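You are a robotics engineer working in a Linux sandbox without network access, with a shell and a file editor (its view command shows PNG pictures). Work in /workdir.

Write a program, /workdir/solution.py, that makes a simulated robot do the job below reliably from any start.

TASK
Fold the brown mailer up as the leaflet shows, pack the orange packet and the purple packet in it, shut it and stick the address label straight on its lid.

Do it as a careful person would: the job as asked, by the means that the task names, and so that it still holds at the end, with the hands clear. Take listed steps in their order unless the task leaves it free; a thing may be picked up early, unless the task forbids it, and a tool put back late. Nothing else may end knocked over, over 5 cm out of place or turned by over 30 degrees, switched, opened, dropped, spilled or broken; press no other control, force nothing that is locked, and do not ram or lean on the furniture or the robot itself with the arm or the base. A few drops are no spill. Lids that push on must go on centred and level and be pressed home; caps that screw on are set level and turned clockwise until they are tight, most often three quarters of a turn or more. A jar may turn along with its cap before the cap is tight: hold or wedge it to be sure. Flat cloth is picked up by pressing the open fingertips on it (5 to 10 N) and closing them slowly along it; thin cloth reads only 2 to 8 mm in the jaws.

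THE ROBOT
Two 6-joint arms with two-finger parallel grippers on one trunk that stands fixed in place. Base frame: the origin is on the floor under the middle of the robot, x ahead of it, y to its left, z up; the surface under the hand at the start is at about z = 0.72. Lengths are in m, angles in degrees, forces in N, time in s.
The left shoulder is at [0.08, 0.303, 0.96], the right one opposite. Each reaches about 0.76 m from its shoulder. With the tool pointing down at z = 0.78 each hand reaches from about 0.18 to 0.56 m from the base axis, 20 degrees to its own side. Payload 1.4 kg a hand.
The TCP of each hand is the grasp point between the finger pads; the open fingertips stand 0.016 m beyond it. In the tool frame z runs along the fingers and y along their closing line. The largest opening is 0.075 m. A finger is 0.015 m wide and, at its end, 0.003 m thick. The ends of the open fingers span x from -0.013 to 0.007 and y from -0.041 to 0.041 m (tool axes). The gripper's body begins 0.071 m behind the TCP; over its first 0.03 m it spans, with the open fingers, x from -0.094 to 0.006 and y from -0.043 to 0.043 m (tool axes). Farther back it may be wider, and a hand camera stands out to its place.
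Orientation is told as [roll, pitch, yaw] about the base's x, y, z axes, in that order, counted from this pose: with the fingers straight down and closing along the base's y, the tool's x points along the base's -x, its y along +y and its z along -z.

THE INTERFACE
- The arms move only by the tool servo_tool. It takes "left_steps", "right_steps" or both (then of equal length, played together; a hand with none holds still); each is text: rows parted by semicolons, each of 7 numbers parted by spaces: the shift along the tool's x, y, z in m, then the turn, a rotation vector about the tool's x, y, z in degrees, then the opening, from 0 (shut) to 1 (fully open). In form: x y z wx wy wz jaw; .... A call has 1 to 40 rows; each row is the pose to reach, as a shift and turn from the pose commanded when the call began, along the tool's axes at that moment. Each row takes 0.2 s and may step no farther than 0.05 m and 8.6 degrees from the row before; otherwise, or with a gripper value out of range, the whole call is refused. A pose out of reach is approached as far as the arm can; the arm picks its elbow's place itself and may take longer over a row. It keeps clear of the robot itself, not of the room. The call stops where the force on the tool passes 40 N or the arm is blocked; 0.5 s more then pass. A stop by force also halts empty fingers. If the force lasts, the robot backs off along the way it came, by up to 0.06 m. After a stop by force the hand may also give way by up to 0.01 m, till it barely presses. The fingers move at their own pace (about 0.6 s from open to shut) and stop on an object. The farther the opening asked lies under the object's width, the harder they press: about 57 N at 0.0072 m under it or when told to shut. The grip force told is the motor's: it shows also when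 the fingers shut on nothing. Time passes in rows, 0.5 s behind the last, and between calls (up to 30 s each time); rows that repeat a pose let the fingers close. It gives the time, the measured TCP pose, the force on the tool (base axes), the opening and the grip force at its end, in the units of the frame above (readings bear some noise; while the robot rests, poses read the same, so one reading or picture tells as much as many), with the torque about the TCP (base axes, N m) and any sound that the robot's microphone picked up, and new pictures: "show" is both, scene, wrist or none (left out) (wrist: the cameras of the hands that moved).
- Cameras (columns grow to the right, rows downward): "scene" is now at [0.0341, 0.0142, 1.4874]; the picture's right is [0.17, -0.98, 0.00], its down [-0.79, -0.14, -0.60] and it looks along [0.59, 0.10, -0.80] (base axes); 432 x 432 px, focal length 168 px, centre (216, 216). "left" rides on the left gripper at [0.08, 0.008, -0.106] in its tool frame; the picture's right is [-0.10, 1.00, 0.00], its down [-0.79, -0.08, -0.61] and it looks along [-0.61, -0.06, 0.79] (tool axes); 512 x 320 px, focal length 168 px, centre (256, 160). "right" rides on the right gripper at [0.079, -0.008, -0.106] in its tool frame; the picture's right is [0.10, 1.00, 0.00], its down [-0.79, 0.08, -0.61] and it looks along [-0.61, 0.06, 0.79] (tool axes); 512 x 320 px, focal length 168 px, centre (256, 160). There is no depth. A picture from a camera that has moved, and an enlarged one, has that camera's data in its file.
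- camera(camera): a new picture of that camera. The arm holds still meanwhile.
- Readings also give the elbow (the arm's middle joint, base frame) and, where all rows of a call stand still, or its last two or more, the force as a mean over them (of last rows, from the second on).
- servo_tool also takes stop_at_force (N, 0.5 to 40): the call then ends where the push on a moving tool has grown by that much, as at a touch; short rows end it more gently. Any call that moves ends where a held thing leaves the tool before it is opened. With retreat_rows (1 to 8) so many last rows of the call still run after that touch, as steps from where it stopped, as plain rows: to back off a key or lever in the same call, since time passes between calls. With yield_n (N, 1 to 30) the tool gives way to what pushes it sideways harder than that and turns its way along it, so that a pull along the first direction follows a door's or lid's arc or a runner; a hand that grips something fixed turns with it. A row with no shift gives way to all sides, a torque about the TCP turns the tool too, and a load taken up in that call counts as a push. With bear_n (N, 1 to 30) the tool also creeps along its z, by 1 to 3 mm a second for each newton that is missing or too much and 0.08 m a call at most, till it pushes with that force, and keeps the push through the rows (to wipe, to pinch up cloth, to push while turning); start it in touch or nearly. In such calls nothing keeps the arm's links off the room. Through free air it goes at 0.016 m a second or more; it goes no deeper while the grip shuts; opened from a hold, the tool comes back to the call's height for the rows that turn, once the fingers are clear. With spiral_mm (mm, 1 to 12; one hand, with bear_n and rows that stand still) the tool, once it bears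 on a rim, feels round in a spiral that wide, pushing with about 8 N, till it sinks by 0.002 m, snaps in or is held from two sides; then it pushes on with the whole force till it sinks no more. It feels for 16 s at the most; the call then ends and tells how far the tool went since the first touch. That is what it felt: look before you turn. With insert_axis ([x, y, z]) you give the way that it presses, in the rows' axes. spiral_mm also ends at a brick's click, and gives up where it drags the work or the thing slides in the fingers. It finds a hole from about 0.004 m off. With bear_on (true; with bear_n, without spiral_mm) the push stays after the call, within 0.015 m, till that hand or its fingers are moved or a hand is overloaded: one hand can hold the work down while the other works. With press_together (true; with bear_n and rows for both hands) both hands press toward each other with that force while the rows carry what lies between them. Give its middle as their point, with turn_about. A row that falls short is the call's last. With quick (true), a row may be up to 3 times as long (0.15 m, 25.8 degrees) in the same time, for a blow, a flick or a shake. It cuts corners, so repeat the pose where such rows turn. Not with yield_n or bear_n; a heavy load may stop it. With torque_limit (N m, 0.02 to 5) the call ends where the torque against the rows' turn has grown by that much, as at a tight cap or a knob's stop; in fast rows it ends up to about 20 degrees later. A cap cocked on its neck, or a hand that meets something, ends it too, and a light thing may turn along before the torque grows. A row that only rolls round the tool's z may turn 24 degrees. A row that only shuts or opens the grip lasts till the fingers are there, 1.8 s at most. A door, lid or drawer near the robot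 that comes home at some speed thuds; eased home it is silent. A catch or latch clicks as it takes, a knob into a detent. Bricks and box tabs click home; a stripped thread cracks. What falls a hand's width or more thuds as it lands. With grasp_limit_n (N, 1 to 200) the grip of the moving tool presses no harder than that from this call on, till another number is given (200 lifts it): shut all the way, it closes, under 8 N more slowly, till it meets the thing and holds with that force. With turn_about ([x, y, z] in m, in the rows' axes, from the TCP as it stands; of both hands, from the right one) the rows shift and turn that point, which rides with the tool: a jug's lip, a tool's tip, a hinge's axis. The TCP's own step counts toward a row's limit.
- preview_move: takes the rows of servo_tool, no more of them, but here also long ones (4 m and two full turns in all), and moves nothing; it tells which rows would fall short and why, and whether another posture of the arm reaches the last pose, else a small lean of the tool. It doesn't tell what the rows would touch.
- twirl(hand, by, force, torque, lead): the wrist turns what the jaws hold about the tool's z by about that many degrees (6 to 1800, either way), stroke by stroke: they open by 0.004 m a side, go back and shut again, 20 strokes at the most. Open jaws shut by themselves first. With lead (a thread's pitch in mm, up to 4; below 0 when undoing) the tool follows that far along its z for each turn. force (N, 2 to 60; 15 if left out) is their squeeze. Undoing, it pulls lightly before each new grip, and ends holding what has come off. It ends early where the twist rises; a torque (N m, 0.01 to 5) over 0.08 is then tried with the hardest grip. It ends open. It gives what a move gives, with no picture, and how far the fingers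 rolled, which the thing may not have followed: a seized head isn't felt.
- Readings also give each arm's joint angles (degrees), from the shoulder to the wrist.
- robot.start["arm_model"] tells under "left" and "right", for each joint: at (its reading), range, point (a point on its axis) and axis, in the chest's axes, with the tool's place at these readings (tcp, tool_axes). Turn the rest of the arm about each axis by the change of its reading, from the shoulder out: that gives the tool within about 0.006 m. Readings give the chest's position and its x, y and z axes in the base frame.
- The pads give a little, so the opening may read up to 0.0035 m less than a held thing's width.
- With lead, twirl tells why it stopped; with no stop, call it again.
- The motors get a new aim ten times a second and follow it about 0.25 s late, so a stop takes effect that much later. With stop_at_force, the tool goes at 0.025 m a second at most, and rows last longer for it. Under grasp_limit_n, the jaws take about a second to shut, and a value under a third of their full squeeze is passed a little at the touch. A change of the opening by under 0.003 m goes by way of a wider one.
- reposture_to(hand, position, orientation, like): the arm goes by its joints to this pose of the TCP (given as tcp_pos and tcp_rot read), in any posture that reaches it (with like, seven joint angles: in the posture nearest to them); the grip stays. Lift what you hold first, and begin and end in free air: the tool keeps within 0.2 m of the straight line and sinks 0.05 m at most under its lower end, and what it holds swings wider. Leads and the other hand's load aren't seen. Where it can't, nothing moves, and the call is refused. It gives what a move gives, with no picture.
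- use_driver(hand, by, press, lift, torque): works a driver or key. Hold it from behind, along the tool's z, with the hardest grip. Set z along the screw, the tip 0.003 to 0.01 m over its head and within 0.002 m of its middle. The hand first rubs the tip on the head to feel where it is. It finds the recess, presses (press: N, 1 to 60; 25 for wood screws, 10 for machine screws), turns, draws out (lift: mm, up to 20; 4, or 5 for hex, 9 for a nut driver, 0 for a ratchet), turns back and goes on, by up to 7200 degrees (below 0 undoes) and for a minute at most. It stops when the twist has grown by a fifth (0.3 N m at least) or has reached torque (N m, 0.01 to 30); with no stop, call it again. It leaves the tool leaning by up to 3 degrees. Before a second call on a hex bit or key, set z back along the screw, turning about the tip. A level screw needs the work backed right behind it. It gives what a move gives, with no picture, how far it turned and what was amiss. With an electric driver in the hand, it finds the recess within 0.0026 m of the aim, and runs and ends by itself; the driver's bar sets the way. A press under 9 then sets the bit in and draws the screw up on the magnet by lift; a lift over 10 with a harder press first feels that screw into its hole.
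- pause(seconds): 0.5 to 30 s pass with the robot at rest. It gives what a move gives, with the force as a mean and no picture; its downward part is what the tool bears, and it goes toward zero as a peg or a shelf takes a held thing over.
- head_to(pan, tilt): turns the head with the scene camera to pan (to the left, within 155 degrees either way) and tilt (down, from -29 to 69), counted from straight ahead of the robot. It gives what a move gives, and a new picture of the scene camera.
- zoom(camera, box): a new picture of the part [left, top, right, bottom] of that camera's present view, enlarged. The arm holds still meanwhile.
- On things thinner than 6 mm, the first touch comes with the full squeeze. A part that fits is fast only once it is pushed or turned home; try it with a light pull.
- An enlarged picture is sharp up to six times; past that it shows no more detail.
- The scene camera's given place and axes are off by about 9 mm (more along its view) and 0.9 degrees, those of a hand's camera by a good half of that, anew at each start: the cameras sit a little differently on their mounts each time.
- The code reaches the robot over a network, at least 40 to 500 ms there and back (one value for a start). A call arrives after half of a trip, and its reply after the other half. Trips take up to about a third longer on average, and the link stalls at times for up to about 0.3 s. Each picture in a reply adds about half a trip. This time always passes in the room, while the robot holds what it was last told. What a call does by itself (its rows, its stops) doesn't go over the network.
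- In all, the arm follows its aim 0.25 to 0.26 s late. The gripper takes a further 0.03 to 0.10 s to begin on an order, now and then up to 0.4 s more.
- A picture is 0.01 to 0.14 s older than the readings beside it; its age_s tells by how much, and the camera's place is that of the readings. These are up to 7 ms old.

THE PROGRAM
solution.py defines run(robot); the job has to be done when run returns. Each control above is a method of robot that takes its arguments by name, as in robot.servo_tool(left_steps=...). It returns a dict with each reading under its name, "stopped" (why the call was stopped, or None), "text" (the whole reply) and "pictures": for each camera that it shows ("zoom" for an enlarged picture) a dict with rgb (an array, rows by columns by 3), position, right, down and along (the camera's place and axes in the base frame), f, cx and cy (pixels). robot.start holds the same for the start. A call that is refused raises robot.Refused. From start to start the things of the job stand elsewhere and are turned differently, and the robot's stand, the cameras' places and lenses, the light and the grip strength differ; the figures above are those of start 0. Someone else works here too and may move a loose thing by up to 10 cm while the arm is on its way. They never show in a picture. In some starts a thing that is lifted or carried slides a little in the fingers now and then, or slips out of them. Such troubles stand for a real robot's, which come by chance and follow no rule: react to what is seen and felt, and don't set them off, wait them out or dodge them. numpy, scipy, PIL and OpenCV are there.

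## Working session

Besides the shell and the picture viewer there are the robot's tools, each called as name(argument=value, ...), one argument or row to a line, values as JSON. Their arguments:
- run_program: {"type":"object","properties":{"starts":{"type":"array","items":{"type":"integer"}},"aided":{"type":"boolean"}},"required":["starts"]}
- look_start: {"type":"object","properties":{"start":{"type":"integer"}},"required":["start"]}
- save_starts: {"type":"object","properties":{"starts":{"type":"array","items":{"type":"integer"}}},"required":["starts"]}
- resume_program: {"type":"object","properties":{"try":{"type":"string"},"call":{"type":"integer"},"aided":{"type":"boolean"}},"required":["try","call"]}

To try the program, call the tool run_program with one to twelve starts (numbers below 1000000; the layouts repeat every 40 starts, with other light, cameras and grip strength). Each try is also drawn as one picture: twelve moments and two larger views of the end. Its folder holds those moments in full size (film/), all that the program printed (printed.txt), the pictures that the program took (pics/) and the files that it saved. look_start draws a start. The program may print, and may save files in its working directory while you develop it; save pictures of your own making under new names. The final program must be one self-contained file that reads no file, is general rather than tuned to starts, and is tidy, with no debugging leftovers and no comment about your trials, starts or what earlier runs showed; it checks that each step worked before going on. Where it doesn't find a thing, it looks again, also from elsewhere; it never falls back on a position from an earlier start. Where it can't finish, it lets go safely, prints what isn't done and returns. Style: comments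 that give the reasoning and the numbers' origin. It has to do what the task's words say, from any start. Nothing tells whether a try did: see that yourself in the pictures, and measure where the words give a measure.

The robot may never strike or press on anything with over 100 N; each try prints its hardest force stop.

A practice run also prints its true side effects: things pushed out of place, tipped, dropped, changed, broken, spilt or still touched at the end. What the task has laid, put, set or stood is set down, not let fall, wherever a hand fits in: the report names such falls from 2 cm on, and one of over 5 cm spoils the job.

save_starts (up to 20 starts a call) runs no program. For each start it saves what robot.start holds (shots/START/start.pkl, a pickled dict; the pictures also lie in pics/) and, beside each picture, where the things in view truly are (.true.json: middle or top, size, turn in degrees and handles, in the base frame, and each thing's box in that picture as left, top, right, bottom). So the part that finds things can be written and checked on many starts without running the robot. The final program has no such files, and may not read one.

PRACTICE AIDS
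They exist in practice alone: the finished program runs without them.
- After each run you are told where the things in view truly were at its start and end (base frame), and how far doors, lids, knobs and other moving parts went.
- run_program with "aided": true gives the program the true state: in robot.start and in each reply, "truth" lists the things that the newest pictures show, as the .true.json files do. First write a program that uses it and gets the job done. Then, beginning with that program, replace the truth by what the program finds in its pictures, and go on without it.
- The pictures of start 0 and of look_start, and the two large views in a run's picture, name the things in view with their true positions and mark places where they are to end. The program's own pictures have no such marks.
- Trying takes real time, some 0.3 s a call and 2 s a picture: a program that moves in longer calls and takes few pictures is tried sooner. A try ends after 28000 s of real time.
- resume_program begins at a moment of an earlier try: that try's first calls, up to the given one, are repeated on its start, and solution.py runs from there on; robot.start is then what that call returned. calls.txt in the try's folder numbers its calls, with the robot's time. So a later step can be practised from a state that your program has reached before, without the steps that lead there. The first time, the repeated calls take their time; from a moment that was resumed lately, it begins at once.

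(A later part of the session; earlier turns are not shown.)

```bash
cd /workdir && wc -l src/*.py && cat mk.sh && cat dev/harness.py && cat src/90_job.py
```

```text
  118 src/10_geometry.py
   70 src/20_kinematics.py
  152 src/30_vision.py
   62 src/40_blank.py
  204 src/45_panels.py
  186 src/50_rig.py
   75 src/60_calibrate.py
   96 src/65_things.py
  134 src/70_bench.py
  160 src/71_placing.py
  177 src/72_walls.py
   48 src/74_ears.py
  145 src/76_sides.py
   28 src/78_flaps.py
   73 src/80_packets.py
   89 src/85_lid.py
  110 src/88_label.py
   45 src/90_job.py
 1972 total
#!/bin/bash
# dev build: src + harness [+ experiment file].  mk.sh [run-number first-step [stop-step]] ; X=file adds an experiment
cd /workdir; cat src/*.py dev/harness.py $X > solution.py
if [ -n "$2" ]; then D=$(basename runs/$(printf %03d ${1%%s*})_start$([[ $1 == *s* ]] && echo ${1#*s} || echo "*")); echo "RESUME=('$D',$2)" >> solution.py; echo $D $(python3 -c "import pickle;print(pickle.load(open('runs/$D/state_$2.pkl','rb'))[0])"); fi
[ -n "$3" ] && echo "STOP=$3" >> solution.py
[ -n "$STOP" ] && echo "STOP=$STOP" >> solution.py
python3 -c "exec(open('solution.py').read())"


# development only: logging, state saving and restoring
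import pickle,time,os,traceback,sys
np.set_printoptions(precision=1,suppress=True,linewidth=200)
RESUME=None;STOP=99;TRACE=()
def log(*a):
    with open('log.txt','a') as f: print(*[round(float(x),2) if isinstance(x,(float,np.floating)) else x for x in a],file=f)
AB={'front':'F','back':'B','lid':'Lid','tuck':'Tk'};LONG={'front':'front wall','back':'back wall','lid':'lid','tuck':'tuck flap'}
for _s in HANDS:
    for _k,_n,_a in(('front ear','front ear','fe'),('back ear','back ear','be'),('outer','outer wall','o'),('top','wall top','t'),('inner','inner wall','i'),('wing','lid wing','w')): LONG[f'{_s} {_k}']=f'{_s} {_n}';AB[f'{_s} {_k}']=_s[0].upper()+_a
def caller(skip=()):
    f=sys._getframe(2)
    while f and (f.f_code.co_name in ('go','move','play','send','follow','settle','f','<listcomp>','<dictcomp>','measure')+tuple(skip) or f.f_code.co_name[0]=='_'): f=f.f_back
    return f'{f.f_code.co_name}:{f.f_lineno-f.f_code.co_firstlineno}'
class Spy:
    def __init__(s,robot,n=0): s.r=robot;s.start=robot.start;s.Refused=robot.Refused;s.n=n;s.T={};s.eat(robot.start)
    def eat(s,r):
        s.now={t['name']:t for t in r.get('truth') or []};s.T.update(s.now);s.t=r.get('time_s',s.__dict__.get('t',0))
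    def __getattr__(s,k):
        def f(**kw):
            r=getattr(s.r,k)(**kw);s.n+=1;s.eat(r)
            if k=='servo_tool':
                for l in r['text'].split('\n'):
                    if not l.startswith(('left_','right_','time_s','chest','head pan')) and 'joints allow' not in l and 'stops so far' not in l:
                        key=caller().split(':')[0],l[:14];G[key]=G.get(key,0)+1
                        if G[key]<3 or 'heard' in l: log('   !',s.n,caller(),l.replace(', approached as far as the arm can','').split('; the comm')[0].split('(the read')[0][:130])
            return r
        return f
def truth_pose(rig,name='brown mailer'):
    m=rig.robot.now.get(name);return m and on_table(m['centre'][0]*1000,m['centre'][1]*1000,m['yaw'])
def true_angles(rig): return {n:rig.robot.now['brown mailer '+l]['now'] for n,l in LONG.items() if 'brown mailer '+l in rig.robot.now}
def keep(rig,p,tag,state=None,extra=None):
    n=rig.robot.n;im=p.rgb.astype('u1').copy()
    if state is not None:
        S=Shape(state);pts=S.rim();v=~S.hides(pts,p.pose.p)
        for q in p.project(pts[v]): cv2.circle(im,tuple(np.rint(q*16).astype(int)),10,(255,0,0),-1,shift=4)
    cv2.putText(im,f'{n} {tag}',(4,16),0,.55,(255,255,0),2);cv2.imwrite(f's{n:04d}.jpg',im[...,::-1])
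    b=G['bench'].box or Pose()
    pickle.dump((tag,'scene',p.rgb.astype('u1'),p.pose.p,p.pose.R,p.f,p.centre,rig.robot.now,b.p,b.R,extra),open(f's{n:04d}.pkl','wb'))
G={};LASTA={};I_=lambda v:str(np.rint(v).astype(int))
def err(rig,pose,name='brown mailer',period=360):
    t=truth_pose(rig,name)
    if not t: return ''
    d=rig.__dict__.get('d0') or Pose();e=(d@t).inverse()@pose;m=rig.robot.now[name]
    return f" d[{e.p[0]:.0f} {e.p[1]:.0f} {wrap(e.yaw,period):.0f}]"+(f" tilt{m['tilt']}" if m['tilt'] else '')
_solve=Fit.solve
def _solve2(s,likely,before):
    st=_solve(s,likely,before);G['fit']=s,st,likely,before;return st
Fit.solve=_solve2
_look=Bench.look
def _look2(b,*a,**k):
    was=b.box;r=_look(b,*a,**k);rig=b.rig;fit,st,likely,before=G['fit'];c=caller();m=fit.misfit(st);mv=was.inverse()@b.box
    keep(rig,fit.picture,c,st,dict(state=st,likely=likely,before=before,expected=fit.expected,spread=fit.spread,card=fit.card.astype('f2')))
    T=true_angles(rig);s=''
    for n,v in b.angles.items():
        t=T.get(n);l=LASTA.get(n,(0,0));t_=l[1] if t is None else t
        if abs(v-l[0])>4 or abs(t_-l[1])>4: s+=f' {AB[n]}={v:.0f}'+('' if t is None else '.' if abs(t-v)<2.5 else f'/{t:.0f}');LASTA[n]=v,t_
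    log(f"#{rig.robot.n} {c}"+(f" mv[{mv.p[0]:.0f} {mv.p[1]:.0f} {mv.yaw:.0f}]" if np.hypot(*mv.p[:2])>2.5 or abs(mv.yaw)>1.5 else '')+err(rig,b.box).replace('-0 ','0 ').replace('-0]','0]').replace(' d[0 0 0]','')+(f' MIS={m:.3f}' if m>.004 else '')+s)
    return r
Bench.look=_look2
_find=find
def _find2(rig,what,*a,**k):
    n=rig.robot.n;p=_find(rig,what,*a,**k);o=G.get(what);G[what]=p
    if o is None or np.linalg.norm(o.p-p.p)>3 or rig.robot.n-n>2: log(f"#{rig.robot.n} find {what} {I_(p.p[:2])} {p.yaw:.0f} c{G['contrast']:.2f} n{rig.robot.n-n}"+err(rig,p,what.replace('label','address label'),180))
    return p
find=_find2
_match=match_outline
def _match2(picture,likeness,outline,*a):
    p,c=_match(picture,likeness,outline,*a);G['contrast']=c;rig=G['bench'].rig;w=caller()
    keep(rig,picture,f'{w} {c:.2f}')
    if not w.startswith(('find:','search_b')): log(f"#{rig.robot.n} match {w} {I_(p.p[:2])} {p.yaw:.0f} c{c:.2f}"+(err(rig,p,'address label') if 'label' in w else ''))
    return p,c
match_outline=_match2
_move=Rig.move
def _move2(rig,*a,**k):
    r=_move(rig,*a,**k);c=caller(('hold_down','let_go','feel_edge'));b=G['bench'];s=f"#{rig.robot.n} t{rig.robot.t:.0f} {c}"
    if b.box is not None:
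        s+=err(rig,b.box);T=true_angles(rig);L=G.setdefault('L',{})
        for n,v in T.items():
            if abs(v-L.get(n,0))>1.5: s+=f' {AB[n]}={v:.0f}';L[n]=v
        for h in HANDS:
            if k.get(h) is not None:
                f=np.array((-SIDE[h],1,1));R=b.box.R.T
                s+=f" |{h[0]} {I_(b.tip(h).p)} e{I_(f*(R@(rig.tip(h).p-rig.aim(h).p)))} F{I_(f*(R@rig.reply[h+'_wrist_force']))}"+(f" w{rig.width(h):.1f}" if rig.width(h)>.1 else '')
    with open('trace.txt','a') as f: print(s,file=f)
    return r
Rig.move=_move2
_send=Rig.send
def _send2(s,rows,o):
    for h,p in rows.items():
        r=[joint_room(h,x[0]) for x in p]
        if min(r)<1.01: log('   ! limit',s.robot.n+1,caller(),h,sum(x<1.01 for x in r),'of',len(r))
    return _send(s,rows,o)
Rig.send=_send2
def _enc(o):
    if isinstance(o,(Pose,Arm,Picture,Table,Rig,Bench)): return ('@',type(o).__name__,{k:_enc(v) for k,v in o.__dict__.items() if k not in('robot','smooth','redness')})
    if isinstance(o,dict): return {k:_enc(v) for k,v in o.items()}
    if isinstance(o,(list,tuple)): return type(o)(map(_enc,o))
    return o
def _dec(o):
    if isinstance(o,tuple) and len(o)==3 and isinstance(o[0],str) and o[0]=='@':
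        x=object.__new__(globals()[o[1]]);x.__dict__=_dec(o[2]);return x
    if isinstance(o,dict): return {k:_dec(v) for k,v in o.items()}
    if isinstance(o,(list,tuple)): return type(o)(map(_dec,o))
    return o
def snap(b,tag,cam='scene',point=(0,20,30),r=170):
    keep(b.rig,b.rig.close_up(b.box@point,r) if cam=='scene' else b.rig.hand_picture(cam),tag)
def before_steps(b): pass
def run(robot):
    first=0
    if RESUME:
        first=RESUME[1];n,b,la=pickle.load(open(f'/workdir/runs/{RESUME[0]}/state_{first}.pkl','rb'));b=_dec(b);b.rig.robot=Spy(robot,n);LASTA.update(la)
    else: b=Bench(Rig(Spy(robot)))
    G['bench']=b;rig=b.rig
    try:
        before_steps(b)
        for i,(name,step,*args) in list(enumerate(STEPS+[('END',None)]))[first:]:
            rig.reply={k:v for k,v in rig.reply.items() if k not in('pictures','truth')}
            pickle.dump((rig.robot.n,_enc(b),LASTA),open(f'state_{i}.pkl','wb'))
            log(f'== {i} {name} call {rig.robot.n} t{rig.robot.t:.0f}',f'box {I_(b.box.p[:2])} {b.box.yaw:.0f}' if b.box else '')
            if not step:
                snap(b,'end',r=110);l=truth_pose(rig,'address label')
                if l: d=truth_pose(rig).inverse()@l;log('label',d.p[:2],d.yaw,rig.robot.now['address label'],{AB[k]:v for k,v in true_angles(rig).items()})
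            if i>=STOP or not step: break
            step(b,*args)
            if i==0 and truth_pose(rig): rig.d0=b.box@truth_pose(rig).inverse()
    except Exception as e: log('EXC',repr(e),[f'{f.name}:{f.line[:40]}' for f in traceback.extract_tb(e.__traceback__)[1:] if f.name[0]!='_'][-4:])
# ----------------------------------------------------------------- the job

def survey(bench):
    rig = bench.rig
    bench.box = find_bearings(rig)
    bench.packets = {colour: find_packet(rig, colour) for colour in PACKET_TINTS}
    loose = [outline_at(packet, PACKET_SHAPE) for packet in bench.packets.values()]
    bench.table = Table(rig.table_picture(), loose + [outline_at(bench.box, BLANK_SHAPE)])


def recentre(bench):
    """The tray needs less room than the blank did, so it can go where the lid is easiest to reach."""
    bench.home = on_table(max(392, bench.table.edge + 66), np.clip(bench.box.p[1], 5, 55), -92)
    square_up(bench, 12)


STEPS = [("find the things", survey),
         ("lay the mailer ready", lay_ready),
         ("raise the front wall", raise_front_wall),
         ("lift the back wall", break_back_crease),
         ("raise the back wall", raise_back_wall),
         ("square the mailer up", square_up),
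         ("turn the right ears in", turn_ears, "right"),
         ("turn the left ears in", turn_ears, "left"),
         ("raise the left wall", raise_side, "left"),
         ("roll the left wall over", roll_side, "left"),
         ("raise the right wall", raise_side, "right"),
         ("roll the right wall over", roll_side, "right"),
         ("square the tray up", recentre),
         ("fold the right wing", fold_wing, "right"),
         ("fold the left wing", fold_wing, "left"),
         ("pack the orange packet", pack, "orange", 0),
         ("pack the purple packet", pack, "purple", 1),
         ("shut the lid", shut_mailer),
         ("stick the label on", stick_label)]


def run(robot):
    bench = Bench(Rig(robot))
    for done, (_, step, *arguments) in enumerate(STEPS):
        try:
            step(bench, *arguments)
        except (Failed, robot.Refused) as trouble:
            print(f"Stopped because {trouble}. Not done: " + ", ".join(name for name, *_ in STEPS[done:]))
            return
```

```bash
cd /workdir && cat src/10_geometry.py src/20_kinematics.py src/50_rig.py
```

```text
import re
from contextlib import suppress
from functools import cached_property
from itertools import permutations, product

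import cv2
import numpy as np
from scipy.ndimage import gaussian_filter, map_coordinates
from scipy.optimize import least_squares
from scipy.spatial.transform import Rotation

MM = 0.001
TABLE_Z = 720.0                     # from the task's text
WORK_MIDDLE, WORK_REACH = np.array([(470, 0), (310, 590)])      # the part of the table that is searched
HANDS = ("left", "right")
X, Y, Z = np.eye(3)


class Failed(Exception):
    """A step could not be done, even after looking and trying again."""


def attempts(count, complaint):
    """For loops that are left once their step has worked: running out of tries is a failure."""
    yield from range(count)
    raise Failed(complaint)


# ---------------------------------------------------------------- geometry

def sin(degrees):
    return np.sin(np.radians(degrees))


def cos(degrees):
    return np.cos(np.radians(degrees))


def atan2(y, x):
    return np.degrees(np.arctan2(y, x))


def wrap(degrees, period=360):
    return (degrees + period / 2) % period - period / 2


def unit(v):
    v = np.asarray(v, float)
    return v / np.linalg.norm(v, axis=-1, keepdims=True)


def blend(at, table):
    """Linear interpolation between the rows of a table {where: row}."""
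    return np.array([np.interp(at, list(table), column) for column in zip(*table.values())])


def rx(a):
    c, s = cos(a), sin(a)
    return np.array([[1, 0, 0], [0, c, -s], [0, s, c]])


def ry(a):
    c, s = cos(a), sin(a)
    return np.array([[c, 0, s], [0, 1, 0], [-s, 0, c]])


def rz(a):
    c, s = cos(a), sin(a)
    return np.array([[c, -s, 0], [s, c, 0], [0, 0, 1]])


def turn(vector):
    """Rotation matrix of a rotation vector in degrees."""
    return cv2.Rodrigues(np.radians(np.asarray(vector, float)))[0]


def turn_vector(matrix):
    return Rotation.from_matrix(matrix).as_rotvec(degrees=True)


class Pose:
    """A frame: its origin p, in mm like all lengths here, and its axes as the columns of R."""

    def __init__(self, p=(0, 0, 0), R=np.eye(3)):
        self.p, self.R = np.array(p, float), np.array(R, float)

    def __matmul__(self, other):
        if isinstance(other, Pose):
            return Pose(self.p + self.R @ other.p, self.R @ other.R)
        return np.asarray(other, float) @ self.R.T + self.p

    def inverse(self):
        return Pose(-self.R.T @ self.p, self.R.T)

    def shifted(self, by):
        return Pose(self.p + by, self.R)

    def toward(self, other, share):
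        return Pose(self.p + share * (other.p - self.p),
                    self.R @ turn(share * turn_vector(self.R.T @ other.R)))

    @property
    def yaw(self):
        return atan2(self.R[1, 0], self.R[0, 0])


def on_table(x, y, yaw):
    return Pose((x, y, TABLE_Z), rz(yaw))


def rectangle(left, right, near, far):
    return np.array([(left, near), (right, near), (right, far), (left, far)], float)


def both_halves(half):
    return np.array(half + [(-x, y) for x, y in half[::-1]], float)


# -------------------------------------------------------------- kinematics
# Link lengths are those of robot.start["arm_model"]. Hand poses are those of the
# fingertips, 16 mm beyond the TCP, since all folding is done with the tips.

TCP_TO_TIP = Pose((0, 0, 16))
WRIST_TO_TIP = np.array([44.0, 0, 182.3])
TOOL_AT_ZERO = np.array([[0, 0, 1], [0, 1, 0], [-1, 0, 0.0]])
FINGERS_DOWN = np.diag([-1.0, 1, -1])
UPPER_ARM, FOREARM, FOREARM_RISE = 264.0, np.hypot(245, 60), atan2(60, 245)
JOINT_LOW = np.array([-140, -88, -72, -88, -88, -118])
JOINT_HIGH = np.array([140, 118, 85, 88, 88, 118])
SIDE = {"left": 1, "right": -1}


def arm_base(hand):
    return np.array([60.0, 300 * SIDE[hand], 960])


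def forward(hand, q):
    """Tip pose for six joint angles (counted alike for both arms)."""
    pitch = q[1] + q[2] + q[3]
    wrist = (20 * X + ry(q[1]) @ (0, 0, UPPER_ARM) + ry(q[1] + q[2]) @ (245, 0, 60)
             + ry(pitch) @ (74, 0, 0))
    R = rz(q[0]) @ ry(pitch) @ rz(q[4]) @ rx(q[5]) @ TOOL_AT_ZERO
    return Pose(arm_base(hand) + rz(q[0]) @ wrist + R @ WRIST_TO_TIP, R)


def inverse(hand, tip):
    """Joint angles, elbow up, for a tip pose. Beyond reach the elbow comes out past its limit."""
    wrist = tip.p - tip.R @ WRIST_TO_TIP - arm_base(hand)
    pan = atan2(wrist[1], wrist[0])
    M = rz(-pan) @ tip.R @ TOOL_AT_ZERO.T
    pitch = 90 + wrap(atan2(-M[2, 0], M[0, 0]) - 90)
    sway = np.degrees(np.arcsin(np.clip(M[1, 0], -1, 1)))
    roll = atan2(-M[1, 2], M[1, 1])
    out, _, up = rz(-pan) @ wrist - 20 * X - ry(pitch) @ (74, 0, 0)
    bend = np.degrees(np.arccos(np.clip(
        (out ** 2 + up ** 2 - UPPER_ARM ** 2 - FOREARM ** 2) / (2 * UPPER_ARM * FOREARM), -1, 1)))
    shoulder = atan2(out, up) - atan2(FOREARM * sin(bend), UPPER_ARM + FOREARM * cos(bend))
    elbow = bend - 90 + FOREARM_RISE
    return np.array([pan, shoulder, elbow, pitch - shoulder - elbow, sway, roll])


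def joint_room(hand, tip):
    """Degrees that the joint nearest its limit has left; negative when out of reach."""
    q = inverse(hand, tip)
    return min((q - JOINT_LOW).min(), (JOINT_HIGH - q).min())


JOINT_STIFFNESS = np.array([220, 220, 220, 15, 15, 10.0])      # N m per radian, measured by pushing


def levers(hand, q):
    """How far the tips move for each joint's turn, in mm per radian."""
    here = forward(hand, q).p
    return np.array([forward(hand, q + nudge).p - here for nudge in 0.01 * np.eye(6)]) / np.radians(0.01)


def give(hand, tip):
    """The matrix that takes a force on the tips to the way they yield, in mm per N."""
    arms = levers(hand, inverse(hand, tip))
    return arms.T / JOINT_STIFFNESS @ arms * MM


def pushing(hand, tip, force):
    """The pose to command so that the soft joints leave the tips at `tip`, pushing with `force` N."""
    q = inverse(hand, tip)
    return forward(hand, q + np.degrees(levers(hand, q) @ force * MM / JOINT_STIFFNESS))


# ----------------------------------------------------------------- the rig

FULL_OPENING = 75.0


def hand_at(p, heading, lean=0.0, toward=0.0):
    """Fingertips at p, pointing down, with the gripper's body on the `heading` side of them and
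    its camera opposite; then the whole hand leant by `lean` to the side `toward`."""
    return Pose(p, turn(lean * np.array([-sin(toward), cos(toward), 0])) @ rz(heading) @ FINGERS_DOWN)


def steps_between(starts, goals, shift, angle):
    """Even steps from one (pose, opening) of each hand to the next, none over `shift` and `angle`."""
    count = 1
    for hand, (start, was) in starts.items():
        goal, opening = goals[hand]
        # The fingers need three rows for their whole way.
        count = max(count, np.linalg.norm(goal.p - start.p) / shift, abs(opening - was) / 25.01,
                    np.linalg.norm(turn_vector(start.R.T @ goal.R)) / angle)
    return [{hand: (start.toward(goals[hand][0], share), was + share * (goals[hand][1] - was))
             for hand, (start, was) in starts.items()} for share in np.linspace(0, 1, int(np.ceil(count)) + 1)[1:]]


class Arm:
    """One arm's commanded pose, and what tells its true pose from the one that it reads."""

    def __init__(self, hand):
        self.hand = hand
        self.offsets = np.zeros(6)      # true joint angles less those read
        self.mount = None               # the camera's true pose in the tips' frame
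        self.command = None
        self.in_step = True             # whether `command` is known to be the robot's own
        self.opening = FULL_OPENING

    def true(self, read):
        return forward(self.hand, inverse(self.hand, read) + self.offsets)

    def as_read(self, true):
        """The pose to ask for. Where a joint would pass its limit, the hand leans to keep the tips in place."""
        def miss(joints):
            pose = forward(self.hand, joints + self.offsets)
            return np.r_[pose.p - true.p, 0.2 * turn_vector(true.R.T @ pose.R)]

        q, limits = inverse(self.hand, true) - self.offsets, (JOINT_LOW + 1, JOINT_HIGH - 1)
        if (q != np.clip(q, *limits)).any():
            q = least_squares(miss, np.clip(q, *limits), bounds=limits, method="dogbox", max_nfev=15).x
        return forward(self.hand, q)


class Rig:
    """Both arms and the cameras, addressed in true poses of the base frame."""

    def __init__(self, robot):
        self.robot = robot
        self.reply = robot.start
        self.clicks = 0                 # how many the microphone has picked up
        self.views = {camera: Picture(data) for camera, data in robot.start["pictures"].items()}
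        self.head = None                # the scene camera's calibrated pose
        self.arms = {hand: Arm(hand) for hand in HANDS}
        for hand, arm in self.arms.items():
            arm.command = self.read(hand)
            arm.mount = arm.command.inverse() @ self.views[hand].pose

    def read(self, hand):
        roll, pitch, yaw = self.reply[hand + "_tcp_rot"]
        R = rz(yaw) @ ry(pitch) @ rx(roll) @ FINGERS_DOWN
        return Pose(np.array(self.reply[hand + "_tcp_pos"]) / MM, R) @ TCP_TO_TIP

    def tip(self, hand):
        return self.arms[hand].true(self.read(hand))

    def aim(self, hand):
        return self.arms[hand].true(self.arms[hand].command)

    def width(self, hand):
        return self.reply[hand + "_grip_width"] / MM

    def move(self, step=25.0, rest=0, left=None, right=None, **options):
        """Go through each hand's waypoints, the n-th of both together, at most `step` mm a row.

        A waypoint is a pose or (pose, opening). Returns why the robot stopped short, or None.
        """
        paths = {hand: path if isinstance(path, list) else [path]
                 for hand, path in zip(HANDS, (left, right)) if path is not None}
        here, rows = {hand: (self.aim(hand), self.arms[hand].opening) for hand in paths}, []
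        for index in range(max(map(len, paths.values()))):
            there = {hand: path[min(index, len(path) - 1)] for hand, path in paths.items()}
            there = {hand: goal if isinstance(goal, tuple) else (goal, here[hand][1]) for hand, goal in there.items()}
            rows += [{hand: (self.arms[hand].as_read(pose), opening) for hand, (pose, opening) in row.items()}
                     for row in steps_between(here, there, step, min(7.5, step))]
            here = there
        return self.play(rows + rows[-1:] * rest, options)

    def settle(self, hand, pose, opening, within=1.5):
        """Friction stops the joints short. Aim beyond `pose` by what is missing until the tips are there."""
        aim = pose
        for _ in range(4):
            self.move(8, **{hand: (aim, opening)})
            lag = pose.p - self.tip(hand).p
            if np.linalg.norm(lag) < within:
                break
            aim = aim.shifted(0.8 * lag)

    def play(self, rows, options):
        overloads = 0
        still = {hand: (arm.command, arm.opening) for hand, arm in self.arms.items()}
        while rows:
            # The robot refuses rows of over 50 mm or 8.6 degrees, and calls of over 40 rows.
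            before = [{hand: (self.arms[hand].command, self.arms[hand].opening) for hand in rows[0]}] + rows
            rows = [part for start, goal in zip(before, rows) for part in steps_between(start, goal, 46, 8.4)]
            stopped = self.send({hand: [row[hand] for row in rows[:40]] for hand in rows[0]}, options)
            if not stopped:
                rows = rows[40:]
                continue
            # Card that gives way between the fingers looks to the robot like a lost load, and
            # card that snaps makes the force peak for a moment. Neither is a reason to give up.
            overloads += "left the tool" not in stopped
            if "stop_at_force" in options or overloads > 1:
                return stopped
            # A stop slackens the other hand too, which may have been holding the mailer down.
            done = int(re.search(r"stopped in row (\d+)", self.reply["text"])[1]) - 1
            rows = [still | row for row in rows[done:]]
        return None

    def send(self, rows, options):
        steps = {}
        for hand, path in rows.items():
            arm = self.arms[hand]
            back, lines = arm.command.inverse(), []
            for arm.command, arm.opening in path:
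                shift = back @ arm.command @ TCP_TO_TIP.inverse()
                row = [*(shift.p + TCP_TO_TIP.p) * MM, *turn_vector(shift.R), arm.opening / FULL_OPENING]
                lines.append(" ".join(f"{value:.5f}" for value in row))
            steps[hand + "_steps"] = "; ".join(lines)
        self.reply = self.robot.servo_tool(**steps, **options)
        self.clicks += self.reply["text"].count("click")
        for hand in HANDS:
            # Rows count from the robot's own command, which stays where a cut-short move ended.
            if self.reply["stopped"] or f"{hand} hand out of reach" in self.reply["text"]:
                self.arms[hand].command, self.arms[hand].in_step = self.read(hand), False
        return self.reply["stopped"]

    def get_in_step(self, hand):
        """After a stop under load, the reading may be 10 mm from the robot's command. A move to
        a pose of the base frame, made in free air, sets that command anew."""
        if not self.arms[hand].in_step:
            self.arms[hand].command, self.arms[hand].in_step = self.read(hand), True
            position, orientation, like = (self.reply[f"{hand}_{key}"] for key in ("tcp_pos", "tcp_rot", "joint angles"))
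            with suppress(self.robot.Refused):
                self.reply = self.robot.reposture_to(hand=hand, position=position, orientation=orientation, like=like)

    def hand_picture(self, hand):
        picture = Picture(self.robot.camera(camera=hand)["pictures"][hand])
        picture.pose = self.tip(hand) @ self.arms[hand].mount
        return picture

    def aim_head(self, pan):
        self.head = Picture(self.robot.head_to(pan=pan, tilt=60)["pictures"]["scene"]).pose

    def close_up(self, points, margin, camera="scene"):
        """An enlarged picture of these points and of `margin` mm around them."""
        view, points = self.views[camera], np.reshape(points, (-1, 3))
        pose = self.tip(camera) @ self.arms[camera].mount if camera in HANDS else self.head
        pixels, size = view.project(points, pose), np.array(view.rgb.shape[1::-1])
        middle = np.clip((pixels.min(0) + pixels.max(0)) / 2, 0, size - 1)
        half = np.ptp(pixels, axis=0) / 2 + view.f * margin / np.linalg.norm(points[0] - pose.p)
        half = size * (half / size).max()
        box = np.clip([middle - half, middle + half], 0, size - 1)
        picture = Picture(self.robot.zoom(camera=camera, box=[int(v) for v in box.flat])["pictures"]["zoom"])
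        picture.pose = pose
        return picture

    def table_picture(self):
        corners = WORK_MIDDLE + rectangle(-1, 1, -1, 1) * WORK_REACH
        return self.close_up(np.insert(corners, 2, TABLE_Z, 1), 0)

    def wait(self, seconds):
        self.reply = self.robot.pause(seconds=seconds)

    def park(self, *hands):
        """Out of the scene camera's view of the work, high over everything on the table."""
        self.move(40, **{hand: hand_at((240, 455 * SIDE[hand], 950), 10 * SIDE[hand]) for hand in hands})
        for hand in hands:
            self.get_in_step(hand)
```

```bash
cd /workdir && cat src/70_bench.py src/71_placing.py
```

```text
# --------------------------------------------------------------- the bench

def stance(heading, out=0.0, back=0.0):
    """A hand's axes over the mailer: see hand_at; it leans `out` toward +x and `back` toward +y."""
    return hand_at((0, 0, 0), heading, np.hypot(out, back), atan2(back, out)).R


def placed(point, axes, spot=(0, 0, 0)):
    """The hand pose with these axes that brings `spot`, in the tips' frame, to `point`."""
    return Pose(point - axes @ spot, axes)


def flank(side, depth):
    """A spot on the outer face of a shut finger, which is 3.3 mm thick and tapers by 1 in 5."""
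    return np.array([0, side * (3.3 + 0.2 * depth), -depth])


def front_edge(depth):
    return np.array([6.0, 0, -depth])


# How far, in degrees, a crease may be from where it is believed to be: lying flat or locked,
# lifted with its parent but never bent, bent earlier, and just worked on.
FIRM, FRESH, LOOSE, UNKNOWN = 0.3, 3, 5, 30
ASIDE = Pose((170, -35, 120), stance(135, 30, -12))     # where a hand waits, out of the camera's way


class Bench:
    """The mailer as last seen, and moves in its frame. These are written for the right hand and
    the right side of the mailer, and mirrored for the left."""

    def __init__(self, rig):
        self.rig = rig
        self.box = self.home = self.table = self.packets = None
        self.angles = dict.fromkeys(FOLDS, 0.0)
        self.beliefs = dict.fromkeys(FOLDS, (0.0, FIRM))
        self.ways_out = {}

    def side(self, hand):
        """The angles of the middle panels and of those on this hand's side, by kind."""
        return {kind: self.angles[panel_name(kind, hand)] for kind in CREASES}

    def look(self, hand="right", bent=None, camera="scene"):
        """Measure the mailer's place and angles; `bent` tells where the last step should have left creases."""
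        for free in set(HANDS) - set(self.ways_out):
            self.rig.get_in_step(free)
        bent = {panel_name(kind, hand): angle for kind, angle in (bent or {}).items()}
        lifted = set(bent)
        for name in FOLDS:
            if PARENT[name] in lifted and self.beliefs[name] == (0.0, FIRM):
                lifted.add(name)
                self.beliefs[name] = 0.0, FRESH
        self.beliefs |= {name: (angle, UNKNOWN) for name, angle in bent.items()}
        shape, misfit = self.fit(camera, self.box, bent, 40)
        if misfit > 0.02 and camera == "scene":
            # The mailer may have been moved out of the picture, and a wide one tells where to.
            shape, misfit = min((shape, misfit), self.fit(camera, self.fit(camera, self.box, bent, 160)[0].box, bent, 40),
                                key=lambda fitted: fitted[1])
            if misfit > 0.1:
                raise Failed("the mailer does not look as it should")
        self.angles = shape.angles
        if camera == "scene":
            self.box = shape.box
        self.beliefs |= {name: (shape.angles[name], LOOSE) for name in FOLDS if self.beliefs[name][1] > FRESH}
        return self.side(hand)

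    def fit(self, camera, box, bent, margin):
        place = [*box.p[:2], box.yaw]
        expected, spread = np.array([(value, 10) for value in place] + list(self.beliefs.values())).T
        likely, before = (np.array(place + list(angles.values())) for angles in (self.angles | bent, self.angles))
        picture = self.rig.close_up(np.vstack([Shape(likely).rim(), Shape(before).rim()]), margin, camera)
        fit = Fit(picture, self.table.card_on_mat(picture), expected, spread)
        state = fit.solve(likely, before)
        return Shape(state), fit.misfit(state)

    @staticmethod
    def mirrored(hand, pose):
        flip = -SIDE[hand]
        return Pose(pose.p * (flip, 1, 1), np.diag([flip, 1, 1]) @ pose.R @ np.diag([1, flip, 1]))

    def tip(self, hand):
        return self.mirrored(hand, self.box.inverse() @ self.rig.tip(hand))

    def waypoint(self, hand, pose, opening=0.0, force=(0, 0, 0)):
        force = self.box.R @ (np.array(force) * (-SIDE[hand], 1, 1))
        return pushing(hand, self.box @ self.mirrored(hand, pose), force), opening

    def go(self, paths, step=25.0, **options):
        """`paths` gives each hand's waypoints: a pose (fingers shut), or (pose, opening[, force])."""
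        return self.rig.move(step, **options, **{
            hand: [self.waypoint(hand, *(point if isinstance(point, tuple) else (point,))) for point in path]
            for hand, path in paths.items()})

    def has_moved(self):
        """Measure the mailer's place alone."""
        before, beliefs = self.box, self.beliefs
        self.beliefs = {name: (angle, FIRM) for name, angle in self.angles.items()}
        self.look()
        self.beliefs = beliefs
        return not is_at(self.box, before, 6)

    def lock(self, hand, angles):
        for kind, angle in angles.items():
            self.angles[panel_name(kind, hand)], self.beliefs[panel_name(kind, hand)] = angle, (angle, FIRM)

    def let_go(self, hand):
        if hand in self.ways_out:
            self.go({hand: [(self.tip(hand).shifted(3 * Z), self.rig.arms[hand].opening), *self.ways_out.pop(hand)]})
            self.rig.get_in_step(hand)

    def feel_edge(self, hand, pose, force, opening=0.0):
        """Feel for the table, then along it for the edge expected at `pose`; returns how far off they are."""
        way = unit(force)
        self.go({hand: [(pose.shifted(z * Z - 7 * way), opening) for z in (6, -8)]}, 5)
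        level = (self.tip(hand).p - pose.p) * Z
        self.go({hand: [(pose.shifted(level - 7 * way), opening), (pose.shifted(level + 3 * way), opening, force),
                        (pose.shifted(level + 3 * way), opening, force - 7 * Z)]}, 6)
        return level + way * ((self.tip(hand).p - pose.p) @ way)

    def follow(self, hand, path, most=5.0):
        """Go through (pose, opening, force) waypoints one by one. Where the tips lag, because the
        card resists more than `force`, lean on harder, by up to `most` N."""
        axes, extra = self.box.R * (-SIDE[hand], 1, 1), np.zeros(3)
        for pose, opening, force in path:
            for _ in range(3):
                self.go({hand: [(pose, opening, force + extra)]}, 10)
                lag = pose.p - self.tip(hand).p
                # The added 1 mm per N keeps the stiff direction, along the hand, from taking all the force.
                extra += np.linalg.solve(axes.T @ give(hand, self.rig.tip(hand)) @ axes + np.eye(3), lag)
                extra *= min(1, most / (np.linalg.norm(extra) + 1e-9))
                if np.linalg.norm(lag) < 4:
                    break


# ------------------------------------------------- laying the mailer ready
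# All folds are within reach of both arms only when the front wall faces the robot, and the
# floor's middle is 360 to 400 mm ahead of it.

BLANK_MIDDLE = np.array([0, 45.0, 0])
# Around the mailer, the hands and their cameras come lower than a packet and than the feeder here:
LOW_ROOM = both_halves([(160, -150), (160, -65), (222, -65), (222, 150), (150, 230), (80, 268)])
HIGH_ROOM = both_halves([(265, -150), (295, -110), (295, 45), (268, 135), (238, 220), (150, 268)])


def work_place(table, packets):
    """Where the blank is best folded."""
    # The finger that lifts the front wall must come down either well on the table or well off it.
    ahead = max(382, table.edge + 125) if table.edge < 275 else np.clip(382, table.edge + 62, table.edge + 88)
    turned = Pose(R=rz(-93))
    on_packets = table.overlap(table.area([outline_at(packet, PACKET_SHAPE) for packet in packets]), [outline_at(turned, LOW_ROOM)])
    cost = (0.1 * table.overlap(table.taken, [outline_at(turned, HIGH_ROOM)]) + 6 * (on_packets > 50) + 0.001 * on_packets
            + ((table.x - ahead) / 3) ** 2 + ((table.y - 30) / 22) ** 2)
    return Pose(table.cheapest(cost), turned.R)


def sweep(yaw, by):
    """The outlines of the blank as it turns about its middle."""
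    return [outline_at(Pose(R=rz(yaw + part)), BLANK_SHAPE - BLANK_MIDDLE[:2]) for part in np.linspace(0, by, 25)]


def turning_place(table, blank, home, packets):
    """Where the blank's middle has room for the turn that is left, and that turn."""
    short, options = wrap(home.yaw - blank.yaw), []
    for by in (short, short - 360 * np.sign(short))[:1 + (abs(short) > 140)]:
        outlines = sweep(blank.yaw, by)
        cost = (0.3 * table.overlap(table.taken, outlines, 15) + 0.006 * table.overlap(table.x < table.edge, outlines)
                + 0.05 * table.overlap(table.area([outline_at(packet, PACKET_SHAPE) for packet in packets]), outlines, 10)
                + 0.5 * table.distance(blank @ BLANK_MIDDLE) + 0.4 * table.distance(home @ BLANK_MIDDLE) + abs(by))
        options.append((cost.min(), by, table.cheapest(cost)))
    return min(options)[:0:-1]


def pressing_at(hand, point):
    """A hand that presses on a point of the table; far out it leans toward its shoulder."""
    way = point - arm_base(hand)
    ahead, far = atan2(way[1], way[0]), np.interp(np.hypot(*way[:2]), (370, 600), (0, 1))
    return hand_at(point, ahead + SIDE[hand] * 70 * far, 36 * far, ahead + 180)


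def drag(rig, paths, press=4.0):
    """Press with shut fingertips, and take what lies under them along each hand's path. The tips
    grip it with a friction of 1, the table with 0.4, and the joints need 2.5 N to move at all."""
    rig.move(30, **{hand: [(path[0].shifted(z * Z), 0) for z in (90, 10)] for hand, path in paths.items()})
    rig.move(5, **{hand: path[0].shifted(-5 * Z) for hand, path in paths.items()})
    # From here on the paths count from where the tips have come down.
    paths = {hand: [pose.shifted(rig.tip(hand).p - path[0].p) for pose in path] for hand, path in paths.items()}
    ways = {hand: unit(np.gradient([pose.p for pose in path], axis=0) + 1e-9) for hand, path in paths.items()}
    pulls = {hand: 2.0 * way for hand, way in ways.items()}
    rig.move(5, **{hand: pushing(hand, path[0], -press * Z) for hand, path in paths.items()})
    rig.move(10, rest=1, **{hand: [pushing(hand, pose, pull - press * Z) for pose, pull in zip(path, pulls[hand])]
                            for hand, path in paths.items()})
    for _ in range(5):
        lags = {hand: (path[-1].p - rig.tip(hand).p) * (1, 1, 0) for hand, path in paths.items()}
        if max(map(np.linalg.norm, lags.values())) < 4:
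            break
        for hand, lag in lags.items():
            pulls[hand][-1] += unit(lag) * np.clip(0.18 * np.linalg.norm(lag), 0, 2.5)
        rig.move(6, **{hand: pushing(hand, path[-1], pulls[hand][-1] - press * Z) for hand, path in paths.items()})
    rig.move(15, **{hand: [pushing(hand, rig.tip(hand), -press * Z), rig.tip(hand).shifted(2 * Z),
                           rig.tip(hand).shifted(90 * Z)] for hand in paths})


def stroke_on_blank(table, blank, middle, by):
    """Both hands' paths that bring the flat blank as far toward `middle` and the turn `by` as one hold allows."""
    start = blank @ Pose(BLANK_MIDDLE)
    poses = [start.toward(Pose(middle, rz(blank.yaw + by)), share) @ Pose(-BLANK_MIDDLE) for share in np.linspace(0, 1, 9)]
    spots = [(0, 225), (0, 170), (0, -80), *both_halves([(165, 0), (115, 0), (100, -78), (100, 78), (92, 165)])]
    tracks = [np.array([pose @ (*spot, CARD) for pose in poses]) for spot in spots]
    options = []
    for left, right in permutations(tracks, 2):
        reach = np.array([np.linalg.norm((track - arm_base(hand))[:, :2], axis=1) for hand, track in zip(HANDS, (left, right))])
        room = np.min([left[:, 1] - right[:, 1] - 170, np.linalg.norm(left - right, axis=1) - 225, 570 - reach.max(0),
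                       reach.min(0) - 220, np.minimum(left[:, 0], right[:, 0]) - max(table.edge + 20, 270)], 0)
        count = np.argmin(np.r_[room > 0, False])
        options.append((count, room[:count + 1].min(), left, right))
    count, _, *best = max(options, key=lambda option: option[:2])
    return {hand: [pressing_at(hand, point) for point in track[:max(count, 3)]] for hand, track in zip(HANDS, best)}


def slide_packet(rig, packet, goal):
    """Draw a packet to `goal` under the fingertips, which reach farther than the jaws."""
    hand = min(HANDS, key=lambda hand: np.linalg.norm(packet.p - arm_base(hand)))
    # Pressed ahead of its middle, the packet would tip over its long edge.
    spot = packet @ (*unit(packet.R.T @ (goal - packet.p) + 1e-9)[:2] * (8, -7), PACKET[2] + 1)
    path = []
    for share in np.linspace(0, 1, 4):
        point = spot + share * (goal - packet.p)
        way = point - arm_base(hand)
        ahead, lean = atan2(way[1], way[0]), np.interp(np.hypot(*way[:2]), (400, 650), (0, 45))
        path.append(hand_at(point, ahead + SIDE[hand] * 80, lean, ahead + 180))
    drag(rig, {hand: path}, 3)
    rig.park(hand)


def clear_packets(rig, table, packets, needed):
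    """Slide the packets out of the outlines `needed`, to the nearest free places within reach."""
    for _ in range(5):
        cells = {colour: table.area([outline_at(packet, PACKET_SHAPE)]) for colour, packet in packets.items()}
        in_way = [colour for colour in packets if (cells[colour] * table.area(needed)).sum() > 8]
        if not in_way:
            return
        colour = max(in_way, key=lambda colour: abs(packets[colour].p[1]))
        packet, other = packets[colour], sum(cells.values()) - cells[colour]
        shape = [outline_at(Pose(R=packet.R), PACKET_SHAPE)]
        reach = np.minimum(*(table.distance(arm_base(hand)) for hand in HANDS))
        cost = (0.3 * table.overlap(table.taken + other + (table.x < table.edge), shape, 20)
                + 0.3 * table.overlap(table.area(needed), shape, 12) + table.distance(packet.p)
                + 2 * np.maximum(reach - 580, 0) + 2 * np.maximum(260 - reach, 0))
        slide_packet(rig, packet, table.cheapest(cost))
        packets |= {colour: find_packet(rig, colour) for colour in packets}


def is_at(box, home, within):
    return abs(box.p[0] - home.p[0]) < within and abs(box.p[1] - home.p[1]) < 1.5 * within and abs(wrap(box.yaw - home.yaw)) < within / 2


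def lay_ready(bench):
    """Turn and slide the flat blank to where it is folded."""
    rig, table, packets = bench.rig, bench.table, bench.packets
    bench.home = home = work_place(table, packets.values())
    for attempt in attempts(16, "the mailer does not slide into place"):
        middle, by = turning_place(table, bench.box, home, packets.values())
        clear_packets(rig, table, packets, [outline_at(home, LOW_ROOM), outline_at(bench.box, BLANK_SHAPE)])
        if is_at(bench.box, home, 6 + attempt / 2):
            return
        if abs(by) < 20:
            middle = home @ BLANK_MIDDLE
        elif np.linalg.norm(middle - bench.box @ BLANK_MIDDLE) > 35:
            by = 0
        paths = stroke_on_blank(table, bench.box, middle, np.clip(by, -70, 70))
        drag(rig, paths)
        rig.park(*HANDS)
        bench.box, _ = search_blank(rig.table_picture())
        bench.look()
        packets |= {colour: find_packet(rig, colour, packet) for colour, packet in packets.items()}


def square_up(bench, within=10):
    """Slide the partly folded mailer back to its place, by its flat sides or by the tops of its side walls."""
    for attempt in range(3):
        if is_at(bench.box, bench.home, 12 if attempt else within):
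            return
        paths = {}
        for hand in HANDS:
            bench.let_go(hand)
            spot = (Pose((79, -15, 57), stance(180, 22, -16)) if bench.side(hand)["outer"] > 80
                    else Pose((114, -5, CARD), stance(180, 22, -8)))
            paths[hand] = [bench.box.toward(bench.home, share) @ bench.mirrored(hand, spot) for share in (0, 0.5, 1)]
        drag(bench.rig, paths)
        bench.box = bench.home
        bench.go({hand: [ASIDE] for hand in HANDS})
        bench.look()
```

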